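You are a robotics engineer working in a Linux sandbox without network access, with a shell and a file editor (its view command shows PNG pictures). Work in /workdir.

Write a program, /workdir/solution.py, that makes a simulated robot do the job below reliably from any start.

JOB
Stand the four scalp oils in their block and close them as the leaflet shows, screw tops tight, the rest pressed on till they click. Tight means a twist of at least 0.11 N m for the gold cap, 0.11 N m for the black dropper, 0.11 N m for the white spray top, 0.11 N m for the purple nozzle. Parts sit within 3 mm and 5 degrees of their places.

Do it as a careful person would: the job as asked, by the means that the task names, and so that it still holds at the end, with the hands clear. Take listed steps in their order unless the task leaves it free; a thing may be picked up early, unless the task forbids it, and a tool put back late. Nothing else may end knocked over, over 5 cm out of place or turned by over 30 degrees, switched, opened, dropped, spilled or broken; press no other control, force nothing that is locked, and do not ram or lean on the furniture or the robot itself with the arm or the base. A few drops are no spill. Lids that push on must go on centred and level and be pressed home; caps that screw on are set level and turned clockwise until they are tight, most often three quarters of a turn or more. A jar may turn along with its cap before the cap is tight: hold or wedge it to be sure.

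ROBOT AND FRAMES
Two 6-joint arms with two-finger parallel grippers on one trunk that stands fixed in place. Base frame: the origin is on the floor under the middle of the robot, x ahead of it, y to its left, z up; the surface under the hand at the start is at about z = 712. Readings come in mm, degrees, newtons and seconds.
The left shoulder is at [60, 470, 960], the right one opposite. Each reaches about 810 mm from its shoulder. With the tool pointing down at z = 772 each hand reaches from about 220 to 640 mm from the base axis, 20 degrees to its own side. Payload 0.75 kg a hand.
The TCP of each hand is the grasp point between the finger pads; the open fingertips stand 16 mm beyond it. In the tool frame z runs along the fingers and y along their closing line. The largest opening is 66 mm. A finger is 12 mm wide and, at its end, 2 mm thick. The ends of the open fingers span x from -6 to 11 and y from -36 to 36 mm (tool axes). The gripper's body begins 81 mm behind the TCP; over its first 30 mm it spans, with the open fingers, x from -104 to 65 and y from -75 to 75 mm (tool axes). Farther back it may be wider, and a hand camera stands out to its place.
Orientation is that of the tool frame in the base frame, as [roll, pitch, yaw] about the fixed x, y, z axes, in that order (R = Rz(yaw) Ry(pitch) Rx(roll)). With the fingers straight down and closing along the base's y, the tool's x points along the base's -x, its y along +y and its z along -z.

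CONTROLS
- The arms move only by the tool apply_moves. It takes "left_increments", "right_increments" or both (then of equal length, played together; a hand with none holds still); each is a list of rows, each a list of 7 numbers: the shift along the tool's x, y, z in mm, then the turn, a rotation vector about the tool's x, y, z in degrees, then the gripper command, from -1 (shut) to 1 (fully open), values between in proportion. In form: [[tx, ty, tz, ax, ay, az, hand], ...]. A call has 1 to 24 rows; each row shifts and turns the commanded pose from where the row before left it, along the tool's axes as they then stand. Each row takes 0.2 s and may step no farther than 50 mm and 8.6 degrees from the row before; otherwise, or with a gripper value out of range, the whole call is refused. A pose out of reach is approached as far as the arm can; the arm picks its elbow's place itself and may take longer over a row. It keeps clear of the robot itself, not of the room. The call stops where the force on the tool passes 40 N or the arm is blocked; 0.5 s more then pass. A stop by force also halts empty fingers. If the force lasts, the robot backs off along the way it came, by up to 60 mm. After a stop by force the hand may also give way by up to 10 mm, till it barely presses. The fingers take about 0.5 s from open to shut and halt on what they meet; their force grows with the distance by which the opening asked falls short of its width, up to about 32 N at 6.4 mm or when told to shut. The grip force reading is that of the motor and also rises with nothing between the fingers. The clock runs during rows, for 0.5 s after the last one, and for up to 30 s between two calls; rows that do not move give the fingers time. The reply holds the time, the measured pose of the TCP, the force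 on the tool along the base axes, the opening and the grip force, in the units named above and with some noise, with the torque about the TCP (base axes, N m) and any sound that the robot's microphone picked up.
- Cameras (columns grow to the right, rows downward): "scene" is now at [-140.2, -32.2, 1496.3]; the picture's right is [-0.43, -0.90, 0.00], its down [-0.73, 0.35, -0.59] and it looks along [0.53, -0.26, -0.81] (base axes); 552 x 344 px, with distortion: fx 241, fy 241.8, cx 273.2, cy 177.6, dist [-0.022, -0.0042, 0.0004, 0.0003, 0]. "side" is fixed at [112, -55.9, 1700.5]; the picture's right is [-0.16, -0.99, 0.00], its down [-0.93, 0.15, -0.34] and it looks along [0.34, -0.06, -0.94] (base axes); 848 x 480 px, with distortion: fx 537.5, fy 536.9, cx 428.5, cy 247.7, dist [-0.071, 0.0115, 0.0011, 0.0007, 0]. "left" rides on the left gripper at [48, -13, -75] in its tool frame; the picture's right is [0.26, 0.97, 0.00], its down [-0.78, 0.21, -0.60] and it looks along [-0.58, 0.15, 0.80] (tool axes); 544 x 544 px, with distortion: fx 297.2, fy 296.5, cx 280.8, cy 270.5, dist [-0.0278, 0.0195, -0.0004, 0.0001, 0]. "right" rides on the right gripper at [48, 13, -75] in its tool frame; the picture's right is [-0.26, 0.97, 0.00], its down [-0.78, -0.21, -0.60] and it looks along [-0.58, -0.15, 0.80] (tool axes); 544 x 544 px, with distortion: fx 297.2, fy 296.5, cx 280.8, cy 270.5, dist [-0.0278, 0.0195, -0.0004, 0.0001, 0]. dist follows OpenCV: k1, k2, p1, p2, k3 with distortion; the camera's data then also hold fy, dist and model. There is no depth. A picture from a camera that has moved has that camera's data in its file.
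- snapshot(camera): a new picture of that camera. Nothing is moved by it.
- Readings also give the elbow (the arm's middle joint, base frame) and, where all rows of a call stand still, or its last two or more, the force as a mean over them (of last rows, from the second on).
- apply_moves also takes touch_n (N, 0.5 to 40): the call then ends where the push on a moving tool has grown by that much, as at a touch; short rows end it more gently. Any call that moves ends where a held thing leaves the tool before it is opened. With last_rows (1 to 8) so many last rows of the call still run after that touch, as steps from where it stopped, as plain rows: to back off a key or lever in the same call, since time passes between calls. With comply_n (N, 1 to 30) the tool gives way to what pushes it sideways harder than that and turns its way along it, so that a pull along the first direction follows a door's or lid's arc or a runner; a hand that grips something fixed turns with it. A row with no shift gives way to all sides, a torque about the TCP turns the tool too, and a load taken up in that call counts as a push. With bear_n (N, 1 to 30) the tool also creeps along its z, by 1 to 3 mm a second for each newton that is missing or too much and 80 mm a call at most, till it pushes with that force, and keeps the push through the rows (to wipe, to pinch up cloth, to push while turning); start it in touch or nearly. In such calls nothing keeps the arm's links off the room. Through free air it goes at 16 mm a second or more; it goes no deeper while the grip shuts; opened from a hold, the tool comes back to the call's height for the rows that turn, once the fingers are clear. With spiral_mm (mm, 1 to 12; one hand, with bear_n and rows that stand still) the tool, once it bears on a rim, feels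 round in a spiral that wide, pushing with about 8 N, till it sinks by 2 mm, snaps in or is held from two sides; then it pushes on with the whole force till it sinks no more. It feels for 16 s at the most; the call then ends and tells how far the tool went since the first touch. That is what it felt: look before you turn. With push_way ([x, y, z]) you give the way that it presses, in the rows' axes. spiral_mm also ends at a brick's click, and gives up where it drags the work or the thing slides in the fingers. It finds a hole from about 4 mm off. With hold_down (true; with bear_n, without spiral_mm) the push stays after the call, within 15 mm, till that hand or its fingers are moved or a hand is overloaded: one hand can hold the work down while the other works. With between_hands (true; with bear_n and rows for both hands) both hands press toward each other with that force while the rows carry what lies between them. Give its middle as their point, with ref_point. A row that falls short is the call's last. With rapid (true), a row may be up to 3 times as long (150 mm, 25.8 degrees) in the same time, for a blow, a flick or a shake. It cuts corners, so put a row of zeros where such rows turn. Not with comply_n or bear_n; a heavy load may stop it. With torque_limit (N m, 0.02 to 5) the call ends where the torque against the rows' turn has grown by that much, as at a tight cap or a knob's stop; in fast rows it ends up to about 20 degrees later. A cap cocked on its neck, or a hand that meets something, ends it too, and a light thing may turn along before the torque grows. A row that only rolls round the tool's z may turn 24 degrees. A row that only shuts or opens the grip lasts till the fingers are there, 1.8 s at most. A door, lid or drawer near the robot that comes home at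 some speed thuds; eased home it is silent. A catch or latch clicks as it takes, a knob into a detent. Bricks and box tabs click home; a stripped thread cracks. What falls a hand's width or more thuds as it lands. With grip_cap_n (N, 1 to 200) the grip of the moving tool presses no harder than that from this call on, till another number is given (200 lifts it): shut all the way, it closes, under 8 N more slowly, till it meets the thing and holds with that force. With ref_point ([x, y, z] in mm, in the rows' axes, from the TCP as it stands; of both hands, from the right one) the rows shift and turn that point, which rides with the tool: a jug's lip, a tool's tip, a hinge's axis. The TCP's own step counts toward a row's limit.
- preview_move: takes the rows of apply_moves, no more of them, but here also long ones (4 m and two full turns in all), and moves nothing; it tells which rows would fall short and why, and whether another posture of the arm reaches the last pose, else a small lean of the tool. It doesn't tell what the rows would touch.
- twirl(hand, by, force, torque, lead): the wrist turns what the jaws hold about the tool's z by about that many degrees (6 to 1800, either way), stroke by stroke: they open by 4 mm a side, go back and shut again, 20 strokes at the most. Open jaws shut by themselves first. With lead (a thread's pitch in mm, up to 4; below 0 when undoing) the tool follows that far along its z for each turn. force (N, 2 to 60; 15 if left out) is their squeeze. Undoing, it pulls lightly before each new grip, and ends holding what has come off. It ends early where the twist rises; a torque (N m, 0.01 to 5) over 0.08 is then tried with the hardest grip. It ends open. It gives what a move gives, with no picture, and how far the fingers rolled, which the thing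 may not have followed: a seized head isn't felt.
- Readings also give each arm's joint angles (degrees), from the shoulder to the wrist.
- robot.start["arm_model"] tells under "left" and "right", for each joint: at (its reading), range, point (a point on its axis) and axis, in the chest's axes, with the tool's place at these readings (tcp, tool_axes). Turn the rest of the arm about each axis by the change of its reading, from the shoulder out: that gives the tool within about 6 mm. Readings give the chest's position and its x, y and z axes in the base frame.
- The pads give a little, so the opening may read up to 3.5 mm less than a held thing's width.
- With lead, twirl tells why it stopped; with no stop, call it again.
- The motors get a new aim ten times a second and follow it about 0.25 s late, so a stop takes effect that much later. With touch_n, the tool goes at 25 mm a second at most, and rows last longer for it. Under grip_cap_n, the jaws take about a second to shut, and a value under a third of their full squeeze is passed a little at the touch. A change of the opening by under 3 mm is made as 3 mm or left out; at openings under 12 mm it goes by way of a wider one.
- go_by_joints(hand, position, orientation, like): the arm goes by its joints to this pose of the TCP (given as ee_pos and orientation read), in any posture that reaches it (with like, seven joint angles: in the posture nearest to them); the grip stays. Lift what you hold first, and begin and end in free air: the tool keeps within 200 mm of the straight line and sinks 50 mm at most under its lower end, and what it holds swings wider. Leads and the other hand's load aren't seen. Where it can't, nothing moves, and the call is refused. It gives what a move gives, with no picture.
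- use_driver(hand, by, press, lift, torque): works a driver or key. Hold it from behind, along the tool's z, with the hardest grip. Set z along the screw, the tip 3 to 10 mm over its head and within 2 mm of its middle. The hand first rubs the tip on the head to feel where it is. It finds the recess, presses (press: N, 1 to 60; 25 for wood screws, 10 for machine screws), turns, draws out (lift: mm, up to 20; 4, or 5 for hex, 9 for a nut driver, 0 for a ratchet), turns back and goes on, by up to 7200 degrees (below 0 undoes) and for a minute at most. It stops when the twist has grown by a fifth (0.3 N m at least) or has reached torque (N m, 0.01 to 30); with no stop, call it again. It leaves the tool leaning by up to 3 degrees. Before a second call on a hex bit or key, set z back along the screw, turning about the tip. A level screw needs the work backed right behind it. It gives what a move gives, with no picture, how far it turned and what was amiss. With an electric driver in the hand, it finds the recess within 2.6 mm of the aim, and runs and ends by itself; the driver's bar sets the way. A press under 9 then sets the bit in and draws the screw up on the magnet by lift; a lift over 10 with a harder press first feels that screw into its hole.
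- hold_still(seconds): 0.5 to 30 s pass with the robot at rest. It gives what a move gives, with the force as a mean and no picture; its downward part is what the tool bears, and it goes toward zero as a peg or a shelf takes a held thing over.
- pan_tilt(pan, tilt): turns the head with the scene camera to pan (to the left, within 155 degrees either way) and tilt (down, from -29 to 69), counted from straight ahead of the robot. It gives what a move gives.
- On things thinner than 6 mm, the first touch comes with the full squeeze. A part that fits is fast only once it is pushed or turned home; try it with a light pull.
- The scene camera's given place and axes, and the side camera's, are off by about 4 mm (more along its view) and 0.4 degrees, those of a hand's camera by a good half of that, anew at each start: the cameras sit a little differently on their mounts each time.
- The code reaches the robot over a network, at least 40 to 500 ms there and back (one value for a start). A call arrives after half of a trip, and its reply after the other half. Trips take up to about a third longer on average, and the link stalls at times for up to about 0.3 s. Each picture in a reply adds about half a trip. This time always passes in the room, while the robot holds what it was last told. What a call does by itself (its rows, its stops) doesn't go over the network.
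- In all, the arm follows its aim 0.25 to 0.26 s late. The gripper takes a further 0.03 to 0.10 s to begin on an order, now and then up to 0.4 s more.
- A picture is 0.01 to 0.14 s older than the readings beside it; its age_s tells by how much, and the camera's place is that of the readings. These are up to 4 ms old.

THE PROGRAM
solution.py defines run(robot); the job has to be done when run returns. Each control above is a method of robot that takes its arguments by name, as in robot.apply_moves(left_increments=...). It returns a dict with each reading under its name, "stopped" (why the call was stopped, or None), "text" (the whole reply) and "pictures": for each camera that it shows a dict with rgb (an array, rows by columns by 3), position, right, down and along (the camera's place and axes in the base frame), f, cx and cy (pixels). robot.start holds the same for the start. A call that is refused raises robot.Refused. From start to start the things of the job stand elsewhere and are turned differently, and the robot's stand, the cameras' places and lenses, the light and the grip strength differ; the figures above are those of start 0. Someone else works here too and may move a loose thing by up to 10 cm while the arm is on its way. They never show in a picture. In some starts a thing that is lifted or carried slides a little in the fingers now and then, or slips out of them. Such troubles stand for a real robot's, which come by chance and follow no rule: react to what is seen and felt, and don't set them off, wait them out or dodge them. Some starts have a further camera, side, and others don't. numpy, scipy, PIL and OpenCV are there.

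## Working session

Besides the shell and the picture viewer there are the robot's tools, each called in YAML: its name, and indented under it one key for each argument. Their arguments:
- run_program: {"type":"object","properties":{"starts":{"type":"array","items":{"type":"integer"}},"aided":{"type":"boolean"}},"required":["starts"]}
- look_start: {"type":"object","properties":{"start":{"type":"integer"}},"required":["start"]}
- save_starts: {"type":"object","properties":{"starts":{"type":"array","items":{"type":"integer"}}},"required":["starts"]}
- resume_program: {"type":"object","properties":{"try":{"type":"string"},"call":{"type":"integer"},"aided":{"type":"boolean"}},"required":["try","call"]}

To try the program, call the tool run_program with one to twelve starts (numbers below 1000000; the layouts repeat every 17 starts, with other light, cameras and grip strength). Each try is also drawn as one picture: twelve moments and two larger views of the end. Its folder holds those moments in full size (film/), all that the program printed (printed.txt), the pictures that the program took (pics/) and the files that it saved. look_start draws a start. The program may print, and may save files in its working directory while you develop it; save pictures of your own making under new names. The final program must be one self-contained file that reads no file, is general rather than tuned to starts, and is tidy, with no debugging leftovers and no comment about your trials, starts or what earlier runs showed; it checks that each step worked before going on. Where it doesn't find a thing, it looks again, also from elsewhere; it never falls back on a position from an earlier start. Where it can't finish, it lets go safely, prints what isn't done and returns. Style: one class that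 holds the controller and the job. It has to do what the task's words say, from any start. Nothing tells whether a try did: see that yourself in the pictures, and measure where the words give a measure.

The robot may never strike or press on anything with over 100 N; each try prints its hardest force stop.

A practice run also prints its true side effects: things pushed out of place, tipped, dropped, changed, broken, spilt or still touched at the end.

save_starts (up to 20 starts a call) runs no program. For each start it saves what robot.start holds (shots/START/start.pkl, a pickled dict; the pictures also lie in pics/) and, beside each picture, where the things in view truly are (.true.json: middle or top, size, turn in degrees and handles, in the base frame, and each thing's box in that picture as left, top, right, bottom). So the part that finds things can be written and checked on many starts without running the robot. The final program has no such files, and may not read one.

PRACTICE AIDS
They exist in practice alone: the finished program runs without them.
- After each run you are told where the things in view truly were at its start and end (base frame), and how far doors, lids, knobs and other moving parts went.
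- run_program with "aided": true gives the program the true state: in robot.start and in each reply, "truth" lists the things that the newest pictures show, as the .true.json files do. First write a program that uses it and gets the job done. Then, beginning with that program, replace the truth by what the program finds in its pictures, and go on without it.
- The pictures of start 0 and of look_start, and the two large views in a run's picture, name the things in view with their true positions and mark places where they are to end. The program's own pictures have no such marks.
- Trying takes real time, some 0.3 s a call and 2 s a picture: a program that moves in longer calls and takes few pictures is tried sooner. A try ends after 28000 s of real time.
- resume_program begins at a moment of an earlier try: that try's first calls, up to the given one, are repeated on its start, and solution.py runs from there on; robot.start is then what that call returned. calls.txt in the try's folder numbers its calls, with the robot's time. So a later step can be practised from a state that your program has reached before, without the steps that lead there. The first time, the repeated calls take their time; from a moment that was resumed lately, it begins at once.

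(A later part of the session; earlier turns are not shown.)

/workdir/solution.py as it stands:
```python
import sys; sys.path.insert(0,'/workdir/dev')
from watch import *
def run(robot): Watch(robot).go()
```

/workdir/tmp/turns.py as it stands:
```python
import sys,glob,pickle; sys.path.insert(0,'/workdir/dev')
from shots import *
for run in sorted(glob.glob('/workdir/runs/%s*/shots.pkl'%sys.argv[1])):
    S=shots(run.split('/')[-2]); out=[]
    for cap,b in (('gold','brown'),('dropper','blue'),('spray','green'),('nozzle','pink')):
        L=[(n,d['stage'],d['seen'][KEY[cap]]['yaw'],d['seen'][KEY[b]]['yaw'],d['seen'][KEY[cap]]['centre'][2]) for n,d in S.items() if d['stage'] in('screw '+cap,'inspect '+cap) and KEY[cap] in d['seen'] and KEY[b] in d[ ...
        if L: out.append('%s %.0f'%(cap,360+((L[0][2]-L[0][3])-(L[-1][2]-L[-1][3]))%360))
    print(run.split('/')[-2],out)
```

run_program:
  starts: [130,131,132,133,134,135,136,137]
  aided: true

```text
start 130: the program ran to its end; ended at 1669 s after 983 calls; force stops 0; side effects: none; picture: runs/045_start130/film.png
truly, at the start (base frame, mm): brown square bottle middle [376.0, 182.0, 752.0], turned -112.0 degrees; blue square bottle middle [571.0, 323.0, 752.0], turned -82.0 degrees; green square bottle middle [311.0, 144.0, 760.0], turned 75.0 degrees; pink square bottle middle [395.0, 283.0, 762.0], turned -167.0 degrees; roller ball plug middle [435.0, -237.0, 795.0], turned -7.0 degrees; gold cap middle [518.0, -305.0, 724.0], turned -103.0 degrees; black dropper middle [429.0, -292.0, 787.0], turned -7.0 degrees; white spray top middle [422.0, -346.0, 776.0], turned -7.0 degrees; clear spray cover middle [523.0, -72.0, 724.0], turned 128.0 degrees; purple nozzle middle [549.0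, -139.0, 723.0], turned -18.0 degrees; red tip cap middle [364.0, 56.0, 719.0], turned -67.0 degrees; marble bottle block middle [446.0, -10.0, 729.0], turned -90.0 degrees; dropper stand middle [429.0, -292.0, 752.0], turned -97.0 degrees; brass leg middle [296.0, -500.0, 765.0], turned 0.0 degrees; leaflet middle [736.0, -1.0, 845.0], turned -77.0 degrees; brass leg middle [296.0, -550.0, 765.0], turned 0.0 degrees
truly, at the end (base frame, mm): brown square bottle middle [446.0, 86.0, 760.0], turned 177.0 degrees; blue square bottle middle [446.0, 24.0, 760.0], turned -92.0 degrees; green square bottle middle [446.0, -40.0, 768.0], turned -91.0 degrees; pink square bottle middle [446.0, -106.0, 770.0], turned 89.0 degrees; roller ball plug middle [446.0, 86.0, 803.0], turned 62.0 degrees; gold cap middle [446.0, 86.0, 803.0], turned -70.0 degrees; black dropper middle [446.0, 24.0, 782.0], turned 163.0 degrees; white spray top middle [446.0, -40.0, 787.0], turned -137.0 degrees; clear spray cover middle [446.0, -40.0, 832.0], turned 117.0 degrees; purple nozzle middle [446.0, -106.0, 831.0], turned -33.0 degrees; red tip cap middle [446.0, -106.0, 850.0], turned -153.0 degrees; brass leg middle [296.0, -500.0, 765.0], turned 0.0 degrees; brass leg middle [296.0, -550.0, 765.0], turned 0.0 degrees; brass leg middle [296.0, -600.0, 765.0], turned 0.0 degrees; brass leg middle [296.0, -650.0, 765.0], turned 0.0 degrees; leg block middle [296.0, -575.0, 722.0], turned -90.0 degrees
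415 s: the clear spray cover is not where it was
All four oils stand closed in their block.
calls 983 pics 239 sim 1668.5 real 1220 cpu 176

start 131: the program ran to its end; ended at 1264 s after 847 calls; force stops 0; side effects: none; picture: runs/045_start131/film.png
truly, at the start (base frame, mm): brown square bottle middle [554.0, 313.0, 752.0], turned -77.0 degrees; blue square bottle middle [322.0, 462.0, 752.0], turned -21.0 degrees; green square bottle middle [535.0, 80.0, 760.0], turned 175.0 degrees; pink square bottle middle [467.0, 453.0, 762.0], turned -84.0 degrees; roller ball plug middle [539.0, -46.0, 795.0], turned 2.0 degrees; gold cap middle [292.0, 90.0, 724.0], turned -101.0 degrees; black dropper middle [541.0, -101.0, 787.0], turned 2.0 degrees; white spray top middle [542.0, -156.0, 776.0], turned 2.0 degrees; clear spray cover middle [246.0, -99.0, 724.0], turned -130.0 degrees; purple nozzle middle [352.0, 53.0, 723.0], turned -123.0 degrees; red tip cap middle [236.0, 74.0, 719.0], turned -134.0 degrees; marble bottle block middle [446.0, 140.0, 729.0], turned -90.0 degrees; brass leg middle [296.0, -350.0, 765.0], turned 0.0 degrees; dropper stand middle [541.0, -101.0, 752.0], turned -88.0 degrees; brass leg middle [296.0, -400.0, 765.0], turned 0.0 degrees; leaflet middle [716.0, 166.0, 845.0], turned -89.0 degrees
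truly, at the end (base frame, mm): brown square bottle middle [447.0, 236.0, 760.0], turned -90.0 degrees; blue square bottle middle [446.0, 174.0, 760.0], turned -2.0 degrees; green square bottle middle [446.0, 110.0, 768.0], turned 179.0 degrees; pink square bottle middle [446.0, 44.0, 770.0], turned 178.0 degrees; roller ball plug middle [447.0, 236.0, 803.0], turned 96.0 degrees; gold cap middle [447.0, 236.0, 803.0], turned -80.0 degrees; black dropper middle [446.0, 174.0, 782.0], turned -117.0 degrees; white spray top middle [446.0, 110.0, 787.0], turned 164.0 degrees; clear spray cover middle [446.0, 110.0, 832.0], turned -108.0 degrees; purple nozzle middle [446.0, 44.0, 831.0], turned -105.0 degrees; red tip cap middle [446.0, 44.0, 850.0], turned 80.0 degrees; brass leg middle [296.0, -500.0, 765.0], turned 0.0 degrees; brass leg middle [296.0, -450.0, 765.0], turned 0.0 degrees; brass leg middle [296.0, -400.0, 765.0], turned 0.0 degrees; brass leg middle [296.0, -350.0, 765.0], turned 0.0 degrees; leg block middle [296.0, -425.0, 722.0], turned -90.0 degrees
All four oils stand closed in their block.
calls 847 pics 201 sim 1264.0 real 957 cpu 134

start 132: the program ran to its end; ended at 1601 s after 874 calls; force stops 0; side effects: none; picture: runs/045_start132/film.png
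truly, at the start (base frame, mm): brown square bottle middle [535.0, 103.0, 752.0], turned -131.0 degrees; blue square bottle middle [301.0, 85.0, 752.0], turned -147.0 degrees; green square bottle middle [461.0, 175.0, 760.0], turned -141.0 degrees; pink square bottle middle [420.0, 277.0, 762.0], turned 115.0 degrees; roller ball plug middle [500.0, -212.0, 795.0], turned 7.0 degrees; gold cap middle [297.0, -183.0, 724.0], turned 161.0 degrees; black dropper middle [507.0, -266.0, 787.0], turned 7.0 degrees; white spray top middle [514.0, -321.0, 776.0], turned 7.0 degrees; clear spray cover middle [360.0, 88.0, 724.0], turned -36.0 degrees; purple nozzle middle [413.0, -270.0, 723.0], turned 164.0 degrees; red tip cap middle [272.0, -44.0, 719.0], turned 25.0 degrees; marble bottle block middle [446.0, -10.0, 729.0], turned -90.0 degrees; dropper stand middle [507.0, -266.0, 752.0], turned -83.0 degrees; brass leg middle [296.0, -500.0, 765.0], turned 0.0 degrees; leaflet middle [712.0, -85.0, 845.0], turned -83.0 degrees; brass leg middle [296.0, -550.0, 765.0], turned 0.0 degrees
truly, at the end (base frame, mm): brown square bottle middle [446.0, 86.0, 760.0], turned 177.0 degrees; blue square bottle middle [446.0, 24.0, 760.0], turned -92.0 degrees; green square bottle middle [446.0, -40.0, 768.0], turned 89.0 degrees; pink square bottle middle [446.0, -106.0, 770.0], turned 178.0 degrees; roller ball plug middle [446.0, 86.0, 803.0], turned 113.0 degrees; gold cap middle [446.0, 86.0, 803.0], turned -64.0 degrees; black dropper middle [446.0, 24.0, 782.0], turned 142.0 degrees; white spray top middle [446.0, -40.0, 787.0], turned 134.0 degrees; clear spray cover middle [446.0, -40.0, 832.0], turned -137.0 degrees; purple nozzle middle [446.0, -106.0, 831.0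], turned -47.0 degrees; red tip cap middle [446.0, -106.0, 850.0], turned 65.0 degrees; brass leg middle [296.0, -500.0, 765.0], turned 0.0 degrees; brass leg middle [296.0, -550.0, 765.0], turned 0.0 degrees; brass leg middle [296.0, -600.0, 765.0], turned 0.0 degrees; brass leg middle [296.0, -650.0, 765.0], turned 0.0 degrees; leg block middle [296.0, -575.0, 722.0], turned -90.0 degrees
All four oils stand closed in their block.
calls 874 pics 202 sim 1601.2 real 1091 cpu 136

start 133: the program ran to its end; ended at 1381 s after 897 calls; force stops 0; side effects: none; picture: runs/045_start133/film.png
truly, at the start (base frame, mm): brown square bottle middle [351.0, 214.0, 752.0], turned 101.0 degrees; blue square bottle middle [600.0, 207.0, 752.0], turned -97.0 degrees; green square bottle middle [337.0, 286.0, 760.0], turned -103.0 degrees; pink square bottle middle [374.0, 396.0, 762.0], turned -134.0 degrees; roller ball plug middle [439.0, -114.0, 795.0], turned -17.0 degrees; gold cap middle [319.0, -141.0, 724.0], turned 163.0 degrees; black dropper middle [423.0, -166.0, 787.0], turned -17.0 degrees; white spray top middle [407.0, -219.0, 776.0], turned -17.0 degrees; clear spray cover middle [545.0, 123.0, 724.0], turned 104.0 degrees; purple nozzle middle [338.0, 147.0, 723.0], turned 92.0 degrees; red tip cap middle [362.0, 58.0, 719.0], turned -28.0 degrees; dropper stand middle [423.0, -166.0, 752.0], turned -107.0 degrees; marble bottle block middle [446.0, 140.0, 729.0], turned -90.0 degrees; brass leg middle [296.0, -350.0, 765.0], turned 0.0 degrees; brass leg middle [296.0, -400.0, 765.0], turned 0.0 degrees; leaflet middle [758.0, 173.0, 845.0], turned -86.0 degrees
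truly, at the end (base frame, mm): brown square bottle middle [446.0, 236.0, 760.0], turned 87.0 degrees; blue square bottle middle [446.0, 174.0, 760.0], turned -92.0 degrees; green square bottle middle [446.0, 110.0, 768.0], turned 178.0 degrees; pink square bottle middle [446.0, 44.0, 770.0], turned 89.0 degrees; roller ball plug middle [446.0, 236.0, 803.0], turned -65.0 degrees; gold cap middle [446.0, 236.0, 803.0], turned -21.0 degrees; black dropper middle [446.0, 174.0, 782.0], turned -133.0 degrees; white spray top middle [446.0, 110.0, 787.0], turned -137.0 degrees; clear spray cover middle [446.0, 110.0, 832.0], turned 99.0 degrees; purple nozzle middle [446.0, 44.0, 831.0], turned -76.0 degrees; red tip cap middle [446.0, 44.0, 850.0], turned 98.0 degrees; brass leg middle [296.0, -500.0, 765.0], turned 0.0 degrees; brass leg middle [296.0, -450.0, 765.0], turned 0.0 degrees; brass leg middle [296.0, -400.0, 765.0], turned 0.0 degrees; brass leg middle [296.0, -350.0, 765.0], turned 0.0 degrees; leg block middle [296.0, -425.0, 722.0], turned -90.0 degrees
All four oils stand closed in their block.
calls 897 pics 204 sim 1381.4 real 1036 cpu 143

start 134: the program ran to its end; ended at 1767 s after 918 calls; force stops 0; side effects: none; picture: runs/045_start134/film.png
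truly, at the start (base frame, mm): brown square bottle middle [568.0, 176.0, 752.0], turned -40.0 degrees; blue square bottle middle [412.0, 53.0, 752.0], turned -168.0 degrees; green square bottle middle [315.0, 16.0, 760.0], turned 178.0 degrees; pink square bottle middle [366.0, 119.0, 762.0], turned -53.0 degrees; roller ball plug middle [508.0, -261.0, 795.0], turned -4.0 degrees; gold cap middle [656.0, -322.0, 724.0], turned -91.0 degrees; black dropper middle [504.0, -316.0, 787.0], turned -4.0 degrees; white spray top middle [500.0, -370.0, 776.0], turned -4.0 degrees; clear spray cover middle [625.0, -162.0, 724.0], turned 52.0 degrees; purple nozzle middle [292.0, -119.0, 723.0], turned -163.0 degrees; red tip cap middle [646.0, -388.0, 719.0], turned 67.0 degrees; dropper stand middle [504.0, -316.0, 752.0], turned -94.0 degrees; marble bottle block middle [496.0, -60.0, 729.0], turned -90.0 degrees; brass leg middle [346.0, -550.0, 765.0], turned 0.0 degrees; brass leg middle [346.0, -600.0, 765.0], turned 0.0 degrees; brass leg middle [346.0, -650.0, 765.0], turned 0.0 degrees
truly, at the end (base frame, mm): brown square bottle middle [496.0, 36.0, 760.0], turned -93.0 degrees; blue square bottle middle [496.0, -26.0, 760.0], turned 178.0 degrees; green square bottle middle [496.0, -90.0, 768.0], turned 178.0 degrees; pink square bottle middle [496.0, -156.0, 770.0], turned -91.0 degrees; roller ball plug middle [496.0, 36.0, 803.0], turned 74.0 degrees; gold cap middle [496.0, 36.0, 803.0], turned -73.0 degrees; black dropper middle [496.0, -26.0, 782.0], turned -17.0 degrees; white spray top middle [496.0, -90.0, 787.0], turned 114.0 degrees; clear spray cover middle [496.0, -90.0, 832.0], turned 69.0 degrees; purple nozzle middle [496.0, -156.0, 831.0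], turned -27.0 degrees; red tip cap middle [496.0, -156.0, 850.0], turned 80.0 degrees; brass leg middle [346.0, -550.0, 765.0], turned 0.0 degrees; brass leg middle [346.0, -600.0, 765.0], turned 0.0 degrees; brass leg middle [346.0, -650.0, 765.0], turned 0.0 degrees; leg block middle [346.0, -625.0, 722.0], turned -90.0 degrees; brass leg middle [346.0, -700.0, 765.0], turned 0.0 degrees
All four oils stand closed in their block.
calls 918 pics 202 sim 1767.0 real 1177 cpu 135

start 135: the program ran to its end; ended at 1378 s after 928 calls; force stops 0; side effects: none; picture: runs/045_start135/film.png
truly, at the start (base frame, mm): brown square bottle middle [506.0, 159.0, 752.0], turned -62.0 degrees; blue square bottle middle [521.0, 261.0, 752.0], turned -105.0 degrees; green square bottle middle [595.0, 65.0, 760.0], turned 117.0 degrees; pink square bottle middle [399.0, 86.0, 762.0], turned 144.0 degrees; roller ball plug middle [482.0, -230.0, 795.0], turned 10.0 degrees; gold cap middle [398.0, 4.0, 724.0], turned -78.0 degrees; black dropper middle [491.0, -285.0, 787.0], turned 10.0 degrees; white spray top middle [501.0, -339.0, 776.0], turned 10.0 degrees; clear spray cover middle [357.0, -167.0, 724.0], turned 123.0 degrees; purple nozzle middle [342.0, -64.0, 723.0], turned -30.0 degrees; red tip cap middle [620.0, -310.0, 719.0], turned 24.0 degrees; dropper stand middle [491.0, -285.0, 752.0], turned -80.0 degrees; marble bottle block middle [496.0, -10.0, 729.0], turned -90.0 degrees; brass leg middle [346.0, -500.0, 765.0], turned 0.0 degrees; brass leg middle [346.0, -550.0, 765.0], turned 0.0 degrees
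truly, at the end (base frame, mm): brown square bottle middle [496.0, 86.0, 760.0], turned -93.0 degrees; blue square bottle middle [496.0, 24.0, 760.0], turned -92.0 degrees; green square bottle middle [496.0, -40.0, 768.0], turned 88.0 degrees; pink square bottle middle [496.0, -106.0, 770.0], turned 178.0 degrees; roller ball plug middle [496.0, 86.0, 803.0], turned 67.0 degrees; gold cap middle [496.0, 86.0, 803.0], turned 160.0 degrees; black dropper middle [496.0, 24.0, 782.0], turned -52.0 degrees; white spray top middle [496.0, -40.0, 787.0], turned 163.0 degrees; clear spray cover middle [496.0, -40.0, 832.0], turned -107.0 degrees; purple nozzle middle [496.0, -106.0, 831.0], turned -21.0 degrees; red tip cap middle [496.0, -106.0, 850.0], turned 69.0 degrees; brass leg middle [346.0, -500.0, 765.0], turned 0.0 degrees; brass leg middle [346.0, -550.0, 765.0], turned 0.0 degrees; brass leg middle [346.0, -600.0, 765.0], turned 0.0 degrees; brass leg middle [346.0, -650.0, 765.0], turned 0.0 degrees; leg block middle [346.0, -575.0, 722.0], turned -90.0 degrees
All four oils stand closed in their block.
calls 928 pics 206 sim 1378.3 real 1041 cpu 135

start 136: the program ran to its end; ended at 1761 s after 1138 calls; force stops 0; side effects: none; picture: runs/045_start136/film.png
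truly, at the start (base frame, mm): brown square bottle middle [453.0, -65.0, 752.0], turned 140.0 degrees; blue square bottle middle [659.0, 83.0, 752.0], turned -73.0 degrees; green square bottle middle [455.0, 94.0, 760.0], turned 139.0 degrees; pink square bottle middle [654.0, -18.0, 762.0], turned -118.0 degrees; roller ball plug middle [556.0, -213.0, 795.0], turned 1.0 degrees; gold cap middle [357.0, -182.0, 724.0], turned -89.0 degrees; black dropper middle [557.0, -268.0, 787.0], turned 1.0 degrees; white spray top middle [558.0, -323.0, 776.0], turned 1.0 degrees; clear spray cover middle [388.0, 4.0, 724.0], turned -151.0 degrees; purple nozzle middle [617.0, -442.0, 723.0], turned 8.0 degrees; red tip cap middle [459.0, -173.0, 719.0], turned 151.0 degrees; dropper stand middle [557.0, -268.0, 752.0], turned -89.0 degrees; marble bottle block middle [546.0, -10.0, 729.0], turned -90.0 degrees; brass leg middle [396.0, -500.0, 765.0], turned 0.0 degrees; brass leg middle [396.0, -550.0, 765.0], turned 0.0 degrees
truly, at the end (base frame, mm): brown square bottle middle [546.0, 87.0, 760.0], turned 90.0 degrees; blue square bottle middle [546.0, 24.0, 760.0], turned -91.0 degrees; green square bottle middle [546.0, -40.0, 768.0], turned 89.0 degrees; pink square bottle middle [546.0, -106.0, 770.0], turned 179.0 degrees; roller ball plug middle [546.0, 87.0, 803.0], turned -54.0 degrees; gold cap middle [546.0, 87.0, 803.0], turned -73.0 degrees; black dropper middle [546.0, 24.0, 782.0], turned -70.0 degrees; white spray top middle [546.0, -40.0, 787.0], turned 129.0 degrees; clear spray cover middle [546.0, -40.0, 832.0], turned 163.0 degrees; purple nozzle middle [546.0, -106.0, 831.0], turned -52.0 degrees; red tip cap middle [546.0, -106.0, 850.0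], turned 147.0 degrees; brass leg middle [396.0, -500.0, 765.0], turned 0.0 degrees; brass leg middle [396.0, -550.0, 765.0], turned 0.0 degrees; brass leg middle [396.0, -600.0, 765.0], turned 0.0 degrees; brass leg middle [396.0, -650.0, 765.0], turned 0.0 degrees; leg block middle [396.0, -575.0, 722.0], turned -90.0 degrees
806 s: the gold cap is not where it was
All four oils stand closed in their block.
calls 1138 pics 249 sim 1761.1 real 1272 cpu 163

start 137: the program ran to its end; ended at 1548 s after 922 calls; force stops 0; side effects: none; picture: runs/045_start137/film.png
truly, at the start (base frame, mm): brown square bottle middle [572.0, 323.0, 752.0], turned -37.0 degrees; blue square bottle middle [330.0, 140.0, 752.0], turned -135.0 degrees; green square bottle middle [414.0, 160.0, 760.0], turned -90.0 degrees; pink square bottle middle [590.0, 66.0, 762.0], turned 123.0 degrees; roller ball plug middle [549.0, -108.0, 795.0], turned -5.0 degrees; gold cap middle [511.0, 268.0, 724.0], turned -167.0 degrees; black dropper middle [544.0, -163.0, 787.0], turned -5.0 degrees; white spray top middle [539.0, -218.0, 776.0], turned -5.0 degrees; clear spray cover middle [342.0, -193.0, 724.0], turned 50.0 degrees; purple nozzle middle [405.0, 42.0, 723.0], turned -129.0 degrees; red tip cap middle [322.0, -2.0, 719.0], turned 30.0 degrees; marble bottle block middle [496.0, 90.0, 729.0], turned -90.0 degrees; dropper stand middle [544.0, -163.0, 752.0], turned -95.0 degrees; brass leg middle [346.0, -400.0, 765.0], turned 0.0 degrees; brass leg middle [346.0, -450.0, 765.0], turned 0.0 degrees; leaflet middle [782.0, 119.0, 845.0], turned -99.0 degrees
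truly, at the end (base frame, mm): brown square bottle middle [496.0, 186.0, 760.0], turned -92.0 degrees; blue square bottle middle [496.0, 124.0, 760.0], turned -92.0 degrees; green square bottle middle [496.0, 60.0, 768.0], turned -2.0 degrees; pink square bottle middle [496.0, -6.0, 770.0], turned 89.0 degrees; roller ball plug middle [496.0, 186.0, 803.0], turned 79.0 degrees; gold cap middle [496.0, 186.0, 803.0], turned -48.0 degrees; black dropper middle [496.0, 124.0, 782.0], turned -138.0 degrees; white spray top middle [496.0, 60.0, 787.0], turned -132.0 degrees; clear spray cover middle [496.0, 60.0, 832.0], turned -67.0 degrees; purple nozzle middle [496.0, -6.0, 831.0], turned -106.0 degrees; red tip cap middle [496.0, -6.0, 850.0], turned 98.0 degrees; brass leg middle [346.0, -500.0, 765.0], turned 0.0 degrees; brass leg middle [346.0, -450.0, 765.0], turned 0.0 degrees; brass leg middle [346.0, -550.0, 765.0], turned 0.0 degrees; brass leg middle [346.0, -400.0, 765.0], turned 0.0 degrees; leg block middle [346.0, -475.0, 722.0], turned -90.0 degrees
All four oils stand closed in their block.
calls 922 pics 204 sim 1548.1 real 1116 cpu 137
```

```bash
cd /workdir && md5sum dev/sol.py solution.py && for n in 130 131 132 133 134 135 136 137; do python3 tmp/turns.py 045_start$n 2>&1 | tail -2 | cut -c1-200; done; for n in 130 136; do echo "## $n"; grep -a -B12 "FAILED" runs/045_start$n/log.txt | cut -c1-150 | head -30; grep -a -A60 "FAILED" runs/045_start$n/log.txt | grep -a "located" | cut -c1-150; done; grep -ac "thud\|crack" runs/045_*/log.txt
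```

```text
93ac1188fe32967c08c106b6ca3031a3  dev/sol.py
e91c37f6bbf0d38f9e90d0bf5657a7e9  solution.py
045_start130 ['gold 540', 'dropper 540', 'spray 541', 'nozzle 539']
045_start131 ['gold 540', 'dropper 540', 'spray 539', 'nozzle 540']
045_start132 ['gold 540', 'dropper 540', 'spray 540', 'nozzle 539']
045_start133 ['gold 540', 'dropper 539', 'spray 540', 'nozzle 539']
045_start134 ['gold 540', 'dropper 541', 'spray 541', 'nozzle 539']
045_start135 ['gold 541', 'dropper 540', 'spray 540', 'nozzle 540']
045_start136 ['gold 539', 'dropper 539', 'spray 539', 'nozzle 540']
045_start137 ['gold 539', 'dropper 540', 'spray 541', 'nozzle 540']
## 130
151/365 located cover standing err [-0.2  0.3  1.5] tilt 0/0 
151/365   sight nozzle 9 lyi [ 545. -138.] 1.17 2.4 | lyi [ 545. -138.] 1.17 2.2 | sta [ 556. -130.] 0.56 2.5
155/378   sight nozzle 2 lyi [ 546. -138.] 1.17 2.0 | lyi [ 546. -138.] 1.17 2.0 | lyi [ 546. -138.] 1.17 2.0
155/378 located nozzle lying err [-0.   0.2 -0.1] tilt 110/110 dyaw 1
155/378   sight tip 9 lyi [362.  58.] 1.18 2.0 | lyi [362.  58.] 1.16 2.0 | lyi [362.  57.] 1.07 2.0
161/400     off left 0.7 [-0.1 -1.6  3.6] [-71.  48.  71.  30.  72. -57.]
162/400   sight tip 2 lyi [363.  58.] 1.15 2.0 | lyi [362.  57.] 1.14 2.0 | lyi [363.  57.] 1.01 2.0
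162/400 located tip lying err [0.8 0.4 0.3] tilt 90/89 dyaw 0
162/400 == state fetch
162/400 plan cover right lean 20 w 24 standing [313. -29. 712.] cost 8.5 2.7s
165/413   refit s1.22 v1.00 [-0.4  0.   0.2] err [-0.6  0.4  1.7] tilt 0/0 
167/415   refit s0.13 v1.00 [ 0.2 -0.1  0. ] err [-91.4  -8.7   1.7] tilt 0/0 
167/415 FAILED Failed('the clear spray cover is not where it was') ['fetch_early', 'fetch_early', 'transfer', 'pick', 'pick', 'refit', 'refit']
245/554 located cover standing err [0.5 0.  1.4] tilt 0/0  RSS 504
## 136
468/761 plan gold right lean -90 w 25 lying [371. -95. 724.] cost 9.8 3.7s RSS 532
471/772   refit s1.09 v1.00 [ 0.4 -0.3 -0. ] err [-0.  -0.4  0.8] tilt 90/89 dyaw 1
473/774   refit s1.09 v1.00 [-0.3  0.3 -0.2] err [-0.3 -0.1  0.5] tilt 90/89 dyaw 1
475/776   refit s0.97 v0.91 [-0.  -0.2 -0.2] err [-0.2 -0.4  0.2] tilt 90/89 dyaw 1
480/782 picked gap 24.5 26.6
482/785   load s0.93 [ 0.1  0.1 -0.2]  err [0.2 0.1 0.3] tilt 90/89 dyaw 1
484/788     sink True 1.5:[ 0.7 -1.2  2.4]
485/789     sink False -1.0:[ 1.2 -0.8  0.7]
486/790     sink False -3.5:[ 1.2 -0.4 -0.5]
490/795 plan gold left lean 60 w 25 set [545.  94. 791.] cost 5.8 0.2s
491/799     off right 0.7 [-1.1  0.5  3.5] [ -5. -22. 120.  -0.  85.  -5.]
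494/806   refit s0.09 v1.00 [-0.  -0.7  0. ] err [21.2 46.8 -0.6] tilt 90/90 dyaw -13
494/806 FAILED Failed('the gold cap is not where it was') ['mount', 'mount', 'transfer', 'pick', 'pick', 'refit', 'refit']
564/917 located gold lying err [-1.  -0.4  0.7] tilt 90/89 dyaw 0
runs/045_start130/log.txt:0
runs/045_start131/log.txt:0
runs/045_start132/log.txt:0
runs/045_start133/log.txt:0
runs/045_start134/log.txt:0
runs/045_start135/log.txt:0
runs/045_start136/log.txt:0
runs/045_start137/log.txt:0
```

```bash
cd /workdir && cp dev/sol.py solution.py && cp dev/sol.py tmp/final_b.py && md5sum solution.py && python3 -c "import solution; print(solution.run)" && grep -n "open(\|pickle\|truth\|/workdir" solution.py
```

```text
93ac1188fe32967c08c106b6ca3031a3  solution.py
<function run at 0x7f728ecff9c0>
```

run_program:
  starts: [138,139,140,141,142,143,144,145]

```text
start 138: the program ran to its end; ended at 1310 s after 868 calls; force stops 0; side effects: none; picture: runs/046_start138/film.png
truly, at the start (base frame, mm): brown square bottle middle [293.0, 278.0, 752.0], turned -164.0 degrees; blue square bottle middle [466.0, 391.0, 752.0], turned 19.0 degrees; green square bottle middle [328.0, 177.0, 760.0], turned -72.0 degrees; pink square bottle middle [302.0, 425.0, 762.0], turned -97.0 degrees; roller ball plug middle [468.0, -46.0, 795.0], turned -5.0 degrees; gold cap middle [352.0, -111.0, 724.0], turned -134.0 degrees; black dropper middle [464.0, -101.0, 787.0], turned -5.0 degrees; white spray top middle [460.0, -156.0, 776.0], turned -5.0 degrees; clear spray cover middle [534.0, 161.0, 724.0], turned 120.0 degrees; purple nozzle middle [354.0, -240.0, 723.0], turned -60.0 degrees; red tip cap middle [536.0, -198.0, 719.0], turned 172.0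 degrees; marble bottle block middle [446.0, 140.0, 729.0], turned -90.0 degrees; dropper stand middle [464.0, -101.0, 752.0], turned -95.0 degrees; leaflet middle [727.0, 128.0, 845.0], turned -84.0 degrees; brass leg middle [296.0, -350.0, 765.0], turned 0.0 degrees; brass leg middle [296.0, -400.0, 765.0], turned 0.0 degrees
truly, at the end (base frame, mm): brown square bottle middle [446.0, 236.0, 760.0], turned 178.0 degrees; blue square bottle middle [446.0, 174.0, 760.0], turned -2.0 degrees; green square bottle middle [446.0, 110.0, 768.0], turned -91.0 degrees; pink square bottle middle [446.0, 44.0, 770.0], turned 179.0 degrees; roller ball plug middle [446.0, 236.0, 803.0], turned 60.0 degrees; gold cap middle [446.0, 236.0, 803.0], turned 129.0 degrees; black dropper middle [446.0, 174.0, 782.0], turned -97.0 degrees; white spray top middle [446.0, 110.0, 787.0], turned 109.0 degrees; clear spray cover middle [446.0, 110.0, 832.0], turned 105.0 degrees; purple nozzle middle [446.0, 44.0, 831.0], turned -82.0 degrees; red tip cap middle [446.0, 44.0, 850.0], turned 164.0 degrees; brass leg middle [296.0, -500.0, 765.0], turned 0.0 degrees; brass leg middle [296.0, -450.0, 765.0], turned 0.0 degrees; brass leg middle [296.0, -400.0, 765.0], turned 0.0 degrees; brass leg middle [296.0, -350.0, 765.0], turned 0.0 degrees; leg block middle [296.0, -425.0, 722.0], turned -90.0 degrees
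All four oils stand closed in their block.

start 139: the program ran to its end; ended at 2105 s after 1104 calls; force stops 0; side effects: none; picture: runs/046_start139/film.png
truly, at the start (base frame, mm): brown square bottle middle [563.0, 222.0, 752.0], turned -43.0 degrees; blue square bottle middle [358.0, 483.0, 752.0], turned 70.0 degrees; green square bottle middle [311.0, 235.0, 760.0], turned -37.0 degrees; pink square bottle middle [335.0, 407.0, 762.0], turned 57.0 degrees; roller ball plug middle [529.0, -10.0, 795.0], turned 15.0 degrees; gold cap middle [446.0, -105.0, 724.0], turned -11.0 degrees; black dropper middle [543.0, -63.0, 787.0], turned 15.0 degrees; white spray top middle [557.0, -116.0, 776.0], turned 15.0 degrees; clear spray cover middle [356.0, -214.0, 724.0], turned -121.0 degrees; purple nozzle middle [546.0, 125.0, 723.0], turned 32.0 degrees; red tip cap middle [434.0, -40.0, 719.0], turned -10.0 degrees; brass leg middle [296.0, -300.0, 765.0], turned 0.0 degrees; dropper stand middle [543.0, -63.0, 752.0], turned -75.0 degrees; marble bottle block middle [446.0, 190.0, 729.0], turned -90.0 degrees; brass leg middle [296.0, -350.0, 765.0], turned 0.0 degrees; brass leg middle [296.0, -400.0, 765.0], turned 0.0 degrees
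truly, at the end (base frame, mm): brown square bottle middle [446.0, 286.0, 760.0], turned -92.0 degrees; blue square bottle middle [446.0, 224.0, 760.0], turned -2.0 degrees; green square bottle middle [446.0, 160.0, 768.0], turned -2.0 degrees; pink square bottle middle [446.0, 94.0, 770.0], turned 89.0 degrees; roller ball plug middle [446.0, 286.0, 803.0], turned 96.0 degrees; gold cap middle [446.0, 286.0, 803.0], turned -31.0 degrees; black dropper middle [446.0, 224.0, 782.0], turned -97.0 degrees; white spray top middle [446.0, 160.0, 787.0], turned -172.0 degrees; clear spray cover middle [446.0, 160.0, 832.0], turned 11.0 degrees; purple nozzle middle [446.0, 94.0, 831.0], turned -29.0 degrees; red tip cap middle [446.0, 94.0, 850.0], turned 119.0 degrees; brass leg middle [296.0, -450.0, 765.0], turned 0.0 degrees; brass leg middle [296.0, -400.0, 765.0], turned 0.0 degrees; brass leg middle [296.0, -350.0, 765.0], turned 0.0 degrees; copper spoon middle [296.0, -592.0, 720.0], turned 90.0 degrees; brass leg middle [296.0, -300.0, 765.0], turned 0.0 degrees
790 s: the gold cap is not where it was
1876 s: the red tip cap did not go all the way down
All four oils stand closed in their block.

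start 140: the program ran to its end; ended at 1383 s after 948 calls; force stops 0; side effects: none; picture: runs/046_start140/film.png
truly, at the start (base frame, mm): brown square bottle middle [414.0, 138.0, 752.0], turned -163.0 degrees; blue square bottle middle [639.0, 422.0, 752.0], turned 145.0 degrees; green square bottle middle [339.0, 86.0, 760.0], turned -47.0 degrees; pink square bottle middle [300.0, 237.0, 762.0], turned 2.0 degrees; roller ball plug middle [545.0, -131.0, 795.0], turned 1.0 degrees; gold cap middle [426.0, 202.0, 724.0], turned -141.0 degrees; black dropper middle [546.0, -186.0, 787.0], turned 1.0 degrees; white spray top middle [546.0, -241.0, 776.0], turned 1.0 degrees; clear spray cover middle [405.0, 4.0, 724.0], turned 165.0 degrees; purple nozzle middle [393.0, -248.0, 723.0], turned 114.0 degrees; red tip cap middle [299.0, 10.0, 719.0], turned 80.0 degrees; dropper stand middle [546.0, -186.0, 752.0], turned -89.0 degrees; brass leg middle [346.0, -400.0, 765.0], turned 0.0 degrees; marble bottle block middle [496.0, 90.0, 729.0], turned -90.0 degrees; brass leg middle [346.0, -450.0, 765.0], turned 0.0 degrees; brass leg middle [346.0, -500.0, 765.0], turned 0.0 degrees
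truly, at the end (base frame, mm): brown square bottle middle [496.0, 186.0, 760.0], turned 178.0 degrees; blue square bottle middle [496.0, 124.0, 760.0], turned 88.0 degrees; green square bottle middle [496.0, 60.0, 768.0], turned -92.0 degrees; pink square bottle middle [496.0, -6.0, 770.0], turned 179.0 degrees; roller ball plug middle [496.0, 186.0, 803.0], turned -15.0 degrees; gold cap middle [496.0, 186.0, 803.0], turned -163.0 degrees; black dropper middle [496.0, 124.0, 782.0], turned -92.0 degrees; white spray top middle [496.0, 60.0, 787.0], turned -112.0 degrees; clear spray cover middle [496.0, 60.0, 832.0], turned 166.0 degrees; purple nozzle middle [496.0, -6.0, 831.0], turned -21.0 degrees; red tip cap middle [496.0, -6.0, 850.0], turned 80.0 degrees; brass leg middle [346.0, -500.0, 765.0], turned 0.0 degrees; brass leg middle [346.0, -450.0, 765.0], turned 0.0 degrees; brass leg middle [346.0, -550.0, 765.0], turned 0.0 degrees; brass leg middle [346.0, -400.0, 765.0], turned 0.0 degrees; leg block middle [346.0, -475.0, 722.0], turned -90.0 degrees
1131 s: the purple nozzle has slid in the fingers
All four oils stand closed in their block.

start 141: the program ran to its end; ended at 1367 s after 911 calls; force stops 0; side effects: none; picture: runs/046_start141/film.png
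truly, at the start (base frame, mm): brown square bottle middle [444.0, 304.0, 752.0], turned 31.0 degrees; blue square bottle middle [570.0, 216.0, 752.0], turned 146.0 degrees; green square bottle middle [618.0, 338.0, 760.0], turned -14.0 degrees; pink square bottle middle [317.0, 157.0, 762.0], turned -107.0 degrees; roller ball plug middle [409.0, -142.0, 795.0], turned 13.0 degrees; gold cap middle [590.0, 107.0, 724.0], turned -65.0 degrees; black dropper middle [422.0, -196.0, 787.0], turned 13.0 degrees; white spray top middle [435.0, -249.0, 776.0], turned 13.0 degrees; clear spray cover middle [313.0, 62.0, 724.0], turned 140.0 degrees; purple nozzle middle [290.0, -161.0, 723.0], turned -65.0 degrees; red tip cap middle [530.0, -261.0, 719.0], turned 71.0 degrees; dropper stand middle [422.0, -196.0, 752.0], turned -77.0 degrees; marble bottle block middle [446.0, 90.0, 729.0], turned -90.0 degrees; brass leg middle [296.0, -400.0, 765.0], turned 0.0 degrees; brass leg middle [296.0, -450.0, 765.0], turned 0.0 degrees; leaflet middle [762.0, 61.0, 845.0], turned -96.0 degrees
truly, at the end (base frame, mm): brown square bottle middle [446.0, 186.0, 760.0], turned -2.0 degrees; blue square bottle middle [446.0, 124.0, 760.0], turned 88.0 degrees; green square bottle middle [446.0, 60.0, 768.0], turned -91.0 degrees; pink square bottle middle [446.0, -6.0, 770.0], turned -92.0 degrees; roller ball plug middle [446.0, 186.0, 803.0], turned 96.0 degrees; gold cap middle [446.0, 186.0, 803.0], turned -51.0 degrees; black dropper middle [446.0, 124.0, 782.0], turned -117.0 degrees; white spray top middle [446.0, 60.0, 787.0], turned 89.0 degrees; clear spray cover middle [446.0, 60.0, 832.0], turned 164.0 degrees; purple nozzle middle [446.0, -6.0, 831.0], turned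 -58.0 degrees; red tip cap middle [446.0, -6.0, 850.0], turned 85.0 degrees; brass leg middle [296.0, -500.0, 765.0], turned 0.0 degrees; brass leg middle [296.0, -450.0, 765.0], turned 0.0 degrees; brass leg middle [296.0, -550.0, 765.0], turned 0.0 degrees; brass leg middle [296.0, -400.0, 765.0], turned 0.0 degrees; leg block middle [296.0, -475.0, 722.0], turned -90.0 degrees
616 s: something holds up the left arm
All four oils stand closed in their block.

start 142: the program ran to its end; ended at 1481 s after 968 calls; force stops 0; side effects: none; picture: runs/046_start142/film.png
truly, at the start (base frame, mm): brown square bottle middle [322.0, 32.0, 752.0], turned -76.0 degrees; blue square bottle middle [537.0, 281.0, 752.0], turned -164.0 degrees; green square bottle middle [363.0, 275.0, 760.0], turned -98.0 degrees; pink square bottle middle [350.0, 193.0, 762.0], turned -15.0 degrees; roller ball plug middle [504.0, -145.0, 795.0], turned -10.0 degrees; gold cap middle [367.0, -58.0, 724.0], turned -25.0 degrees; black dropper middle [494.0, -199.0, 787.0], turned -10.0 degrees; white spray top middle [484.0, -253.0, 776.0], turned -10.0 degrees; clear spray cover middle [405.0, -311.0, 724.0], turned -111.0 degrees; purple nozzle middle [631.0, -88.0, 723.0], turned -116.0 degrees; red tip cap middle [384.0, 106.0, 719.0], turned -109.0 degrees; brass leg middle [346.0, -600.0, 765.0], turned 0.0 degrees; copper spoon middle [346.0, -742.0, 720.0], turned 90.0 degrees; brass leg middle [346.0, -550.0, 765.0], turned 0.0 degrees; red candle cup middle [346.0, -885.0, 727.0], turned 0.0 degrees; brass leg middle [346.0, -500.0, 765.0], turned 0.0 degrees
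truly, at the end (base frame, mm): brown square bottle middle [496.0, 136.0, 760.0], turned -90.0 degrees; blue square bottle middle [496.0, 75.0, 760.0], turned 180.0 degrees; green square bottle middle [496.0, 10.0, 768.0], turned -92.0 degrees; pink square bottle middle [496.0, -56.0, 770.0], turned 89.0 degrees; roller ball plug middle [496.0, 136.0, 803.0], turned -50.0 degrees; gold cap middle [496.0, 136.0, 803.0], turned -34.0 degrees; black dropper middle [496.0, 75.0, 782.0], turned -101.0 degrees; white spray top middle [496.0, 10.0, 787.0], turned 98.0 degrees; clear spray cover middle [496.0, 10.0, 832.0], turned -161.0 degrees; purple nozzle middle [496.0, -56.0, 831.0], turned -124.0 degrees; red tip cap middle [496.0, -56.0, 850.0], turned 72.0 degrees; brass leg middle [346.0, -500.0, 765.0], turned 0.0 degrees; brass leg middle [346.0, -450.0, 765.0], turned 0.0 degrees; brass leg middle [346.0, -550.0, 765.0], turned 0.0 degrees; brass leg middle [346.0, -600.0, 765.0], turned 0.0 degrees; leg block middle [346.0, -525.0, 722.0], turned -90.0 degrees
All four oils stand closed in their block.

start 143: the program ran to its end; ended at 1407 s after 863 calls; force stops 0; side effects: none; picture: runs/046_start143/film.png
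truly, at the start (base frame, mm): brown square bottle middle [369.0, 146.0, 752.0], turned -36.0 degrees; blue square bottle middle [418.0, 417.0, 752.0], turned -104.0 degrees; green square bottle middle [606.0, 77.0, 760.0], turned 32.0 degrees; pink square bottle middle [365.0, 303.0, 762.0], turned -36.0 degrees; roller ball plug middle [416.0, -48.0, 795.0], turned -7.0 degrees; gold cap middle [541.0, 48.0, 724.0], turned 103.0 degrees; black dropper middle [410.0, -103.0, 787.0], turned -7.0 degrees; white spray top middle [403.0, -158.0, 776.0], turned -7.0 degrees; clear spray cover middle [504.0, -33.0, 724.0], turned -7.0 degrees; purple nozzle middle [247.0, -28.0, 723.0], turned 153.0 degrees; red tip cap middle [275.0, -124.0, 719.0], turned -71.0 degrees; dropper stand middle [410.0, -103.0, 752.0], turned -97.0 degrees; marble bottle block middle [446.0, 140.0, 729.0], turned -90.0 degrees; brass leg middle [296.0, -350.0, 765.0], turned 0.0 degrees; brass leg middle [296.0, -400.0, 765.0], turned 0.0 degrees; brass leg middle [296.0, -450.0, 765.0], turned 0.0 degrees
truly, at the end (base frame, mm): brown square bottle middle [446.0, 236.0, 760.0], turned -3.0 degrees; blue square bottle middle [446.0, 174.0, 760.0], turned -92.0 degrees; green square bottle middle [446.0, 110.0, 768.0], turned -2.0 degrees; pink square bottle middle [446.0, 44.0, 770.0], turned -92.0 degrees; roller ball plug middle [446.0, 236.0, 803.0], turned -21.0 degrees; gold cap middle [446.0, 236.0, 803.0], turned -61.0 degrees; black dropper middle [446.0, 174.0, 782.0], turned -117.0 degrees; white spray top middle [446.0, 110.0, 787.0], turned 138.0 degrees; clear spray cover middle [446.0, 110.0, 832.0], turned -46.0 degrees; purple nozzle middle [446.0, 44.0, 831.0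], turned -74.0 degrees; red tip cap middle [446.0, 44.0, 850.0], turned 101.0 degrees; brass leg middle [296.0, -500.0, 765.0], turned 0.0 degrees; brass leg middle [296.0, -450.0, 765.0], turned 0.0 degrees; brass leg middle [296.0, -400.0, 765.0], turned 0.0 degrees; brass leg middle [296.0, -350.0, 765.0], turned 0.0 degrees; leg block middle [296.0, -425.0, 722.0], turned -90.0 degrees
All four oils stand closed in their block.

start 144: the program ran to its end; ended at 1524 s after 886 calls; force stops 0; side effects: none; picture: runs/046_start144/film.png
truly, at the start (base frame, mm): brown square bottle middle [412.0, 317.0, 752.0], turned -52.0 degrees; blue square bottle middle [355.0, 238.0, 752.0], turned -47.0 degrees; green square bottle middle [593.0, 131.0, 760.0], turned 26.0 degrees; pink square bottle middle [527.0, 303.0, 762.0], turned 35.0 degrees; roller ball plug middle [504.0, -107.0, 795.0], turned 2.0 degrees; gold cap middle [388.0, -327.0, 724.0], turned 17.0 degrees; black dropper middle [506.0, -162.0, 787.0], turned 2.0 degrees; white spray top middle [508.0, -217.0, 776.0], turned 2.0 degrees; clear spray cover middle [402.0, -243.0, 724.0], turned -43.0 degrees; purple nozzle middle [378.0, -129.0, 723.0], turned 67.0 degrees; red tip cap middle [340.0, -31.0, 719.0], turned 80.0 degrees; marble bottle block middle [446.0, 90.0, 729.0], turned -90.0 degrees; dropper stand middle [506.0, -162.0, 752.0], turned -88.0 degrees; brass leg middle [296.0, -400.0, 765.0], turned 0.0 degrees; brass leg middle [296.0, -450.0, 765.0], turned 0.0 degrees; brass leg middle [296.0, -500.0, 765.0], turned 0.0 degrees
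truly, at the end (base frame, mm): brown square bottle middle [446.0, 186.0, 760.0], turned -90.0 degrees; blue square bottle middle [446.0, 124.0, 760.0], turned -2.0 degrees; green square bottle middle [446.0, 60.0, 768.0], turned -1.0 degrees; pink square bottle middle [446.0, -6.0, 770.0], turned -2.0 degrees; roller ball plug middle [446.0, 186.0, 803.0], turned 74.0 degrees; gold cap middle [446.0, 186.0, 803.0], turned -39.0 degrees; black dropper middle [446.0, 124.0, 782.0], turned -86.0 degrees; white spray top middle [446.0, 60.0, 787.0], turned -126.0 degrees; clear spray cover middle [446.0, 60.0, 832.0], turned 73.0 degrees; purple nozzle middle [446.0, -6.0, 831.0], turned -93.0 degrees; red tip cap middle [446.0, -6.0, 850.0], turned 82.0 degrees; brass leg middle [296.0, -500.0, 765.0], turned 0.0 degrees; brass leg middle [296.0, -450.0, 765.0], turned 0.0 degrees; brass leg middle [296.0, -550.0, 765.0], turned 0.0 degrees; brass leg middle [296.0, -400.0, 765.0], turned 0.0 degrees; leg block middle [296.0, -475.0, 722.0], turned -90.0 degrees
All four oils stand closed in their block.

start 145: the program ran to its end; ended at 1480 s after 915 calls; force stops 0; side effects: none; picture: runs/046_start145/film.png
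truly, at the start (base frame, mm): brown square bottle middle [339.0, 178.0, 752.0], turned -4.0 degrees; blue square bottle middle [401.0, 491.0, 752.0], turned 129.0 degrees; green square bottle middle [241.0, 181.0, 760.0], turned 70.0 degrees; pink square bottle middle [339.0, 261.0, 762.0], turned 8.0 degrees; roller ball plug middle [509.0, -11.0, 795.0], turned -7.0 degrees; gold cap middle [552.0, 197.0, 724.0], turned -137.0 degrees; black dropper middle [502.0, -65.0, 787.0], turned -7.0 degrees; white spray top middle [495.0, -120.0, 776.0], turned -7.0 degrees; clear spray cover middle [522.0, 87.0, 724.0], turned -99.0 degrees; purple nozzle middle [235.0, 108.0, 723.0], turned -79.0 degrees; red tip cap middle [595.0, -178.0, 719.0], turned 17.0 degrees; marble bottle block middle [446.0, 190.0, 729.0], turned -90.0 degrees; dropper stand middle [502.0, -65.0, 752.0], turned -97.0 degrees; brass leg middle [296.0, -300.0, 765.0], turned 0.0 degrees; brass leg middle [296.0, -350.0, 765.0], turned 0.0 degrees; brass leg middle [296.0, -400.0, 765.0], turned 0.0 degrees
truly, at the end (base frame, mm): brown square bottle middle [446.0, 286.0, 760.0], turned -2.0 degrees; blue square bottle middle [446.0, 224.0, 760.0], turned 88.0 degrees; green square bottle middle [446.0, 160.0, 768.0], turned 88.0 degrees; pink square bottle middle [446.0, 94.0, 770.0], turned 89.0 degrees; gold cap middle [446.0, 286.0, 803.0], turned -61.0 degrees; black dropper middle [446.0, 224.0, 782.0], turned -117.0 degrees; white spray top middle [446.0, 160.0, 787.0], turned -93.0 degrees; clear spray cover middle [446.0, 160.0, 832.0], turned -40.0 degrees; purple nozzle middle [446.0, 94.0, 831.0], turned -62.0 degrees; red tip cap middle [446.0, 94.0, 850.0], turned 115.0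 degrees; brass leg middle [296.0, -450.0, 765.0], turned 0.0 degrees; brass leg middle [296.0, -400.0, 765.0], turned 0.0 degrees; brass leg middle [296.0, -350.0, 765.0], turned 0.0 degrees; copper spoon middle [296.0, -592.0, 720.0], turned 90.0 degrees; brass leg middle [296.0, -300.0, 765.0], turned 0.0 degrees; leg block middle [296.0, -375.0, 722.0], turned -90.0 degrees
All four oils stand closed in their block.
```

```bash
cd /workdir && grep -n " 6[01][0-9]\.[0-9] s\| 62[0-9]\.[0-9] s" runs/046_start141/calls.txt | tr '\n' ';' | cut -c1-1200; echo; cat > tmp/near.py <<'E'
import sys,glob,json,cv2,numpy as np,re
run,t0,t1=sys.argv[1],float(sys.argv[2]),float(sys.argv[3])
snaps=[(int(l.split()[0]),float(l.split()[1])) for l in open(f'/workdir/runs/{run}/calls.txt') if 'snapshot' in l]
fs=sorted([f for f in glob.glob(f'/workdir/runs/{run}/pics/*.png') if not f.split('/')[-1].startswith('000')],key=lambda f:int(f.split('/')[-1].split('_')[0]))
print(len(snaps),len(fs)); ims=[]
for (n,t),f in zip(snaps,fs):
    if t0<=t<=t1:
        im=cv2.imread(f); cv2.putText(im,f'{n} {t:.0f}s',(5,24),0,.8,(0,255,255),2); ims.append(cv2.resize(im,(400,400),interpolation=cv2.INTER_AREA))
ims=ims[:12]
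while len(ims)%4: ims.append(ims[0]*0)
cv2.imwrite('/workdir/tmp/'+(sys.argv[4] if len(sys.argv)>4 else 'a')+'.png',np.vstack([np.hstack(ims[i:i+4]) for i in range(0,len(ims),4)]))
E
python3 tmp/near.py 046_start141 590 640 a; python3 tmp/near.py 046_start139 1855 1895 b
```

```text
363:363 603.3 s apply_moves;364:364 603.4 s snapshot;365:365 607.4 s apply_moves;366:366 607.5 s snapshot;367:367 613.0 s apply_moves;368:368 613.0 s snapshot;369:369 614.7 s apply_moves;370:370 614.8 s snapshot;371:371 616.5 s apply_moves;372:372 617.5 s apply_moves;373:373 618.3 s go_by_joints;374:374 620.1 s apply_moves;375:375 627.7 s apply_moves;376:376 627.8 s snapshot;377:377 629.4 s apply_moves;378:378 629.5 s snapshot;

204 204
284 284
```

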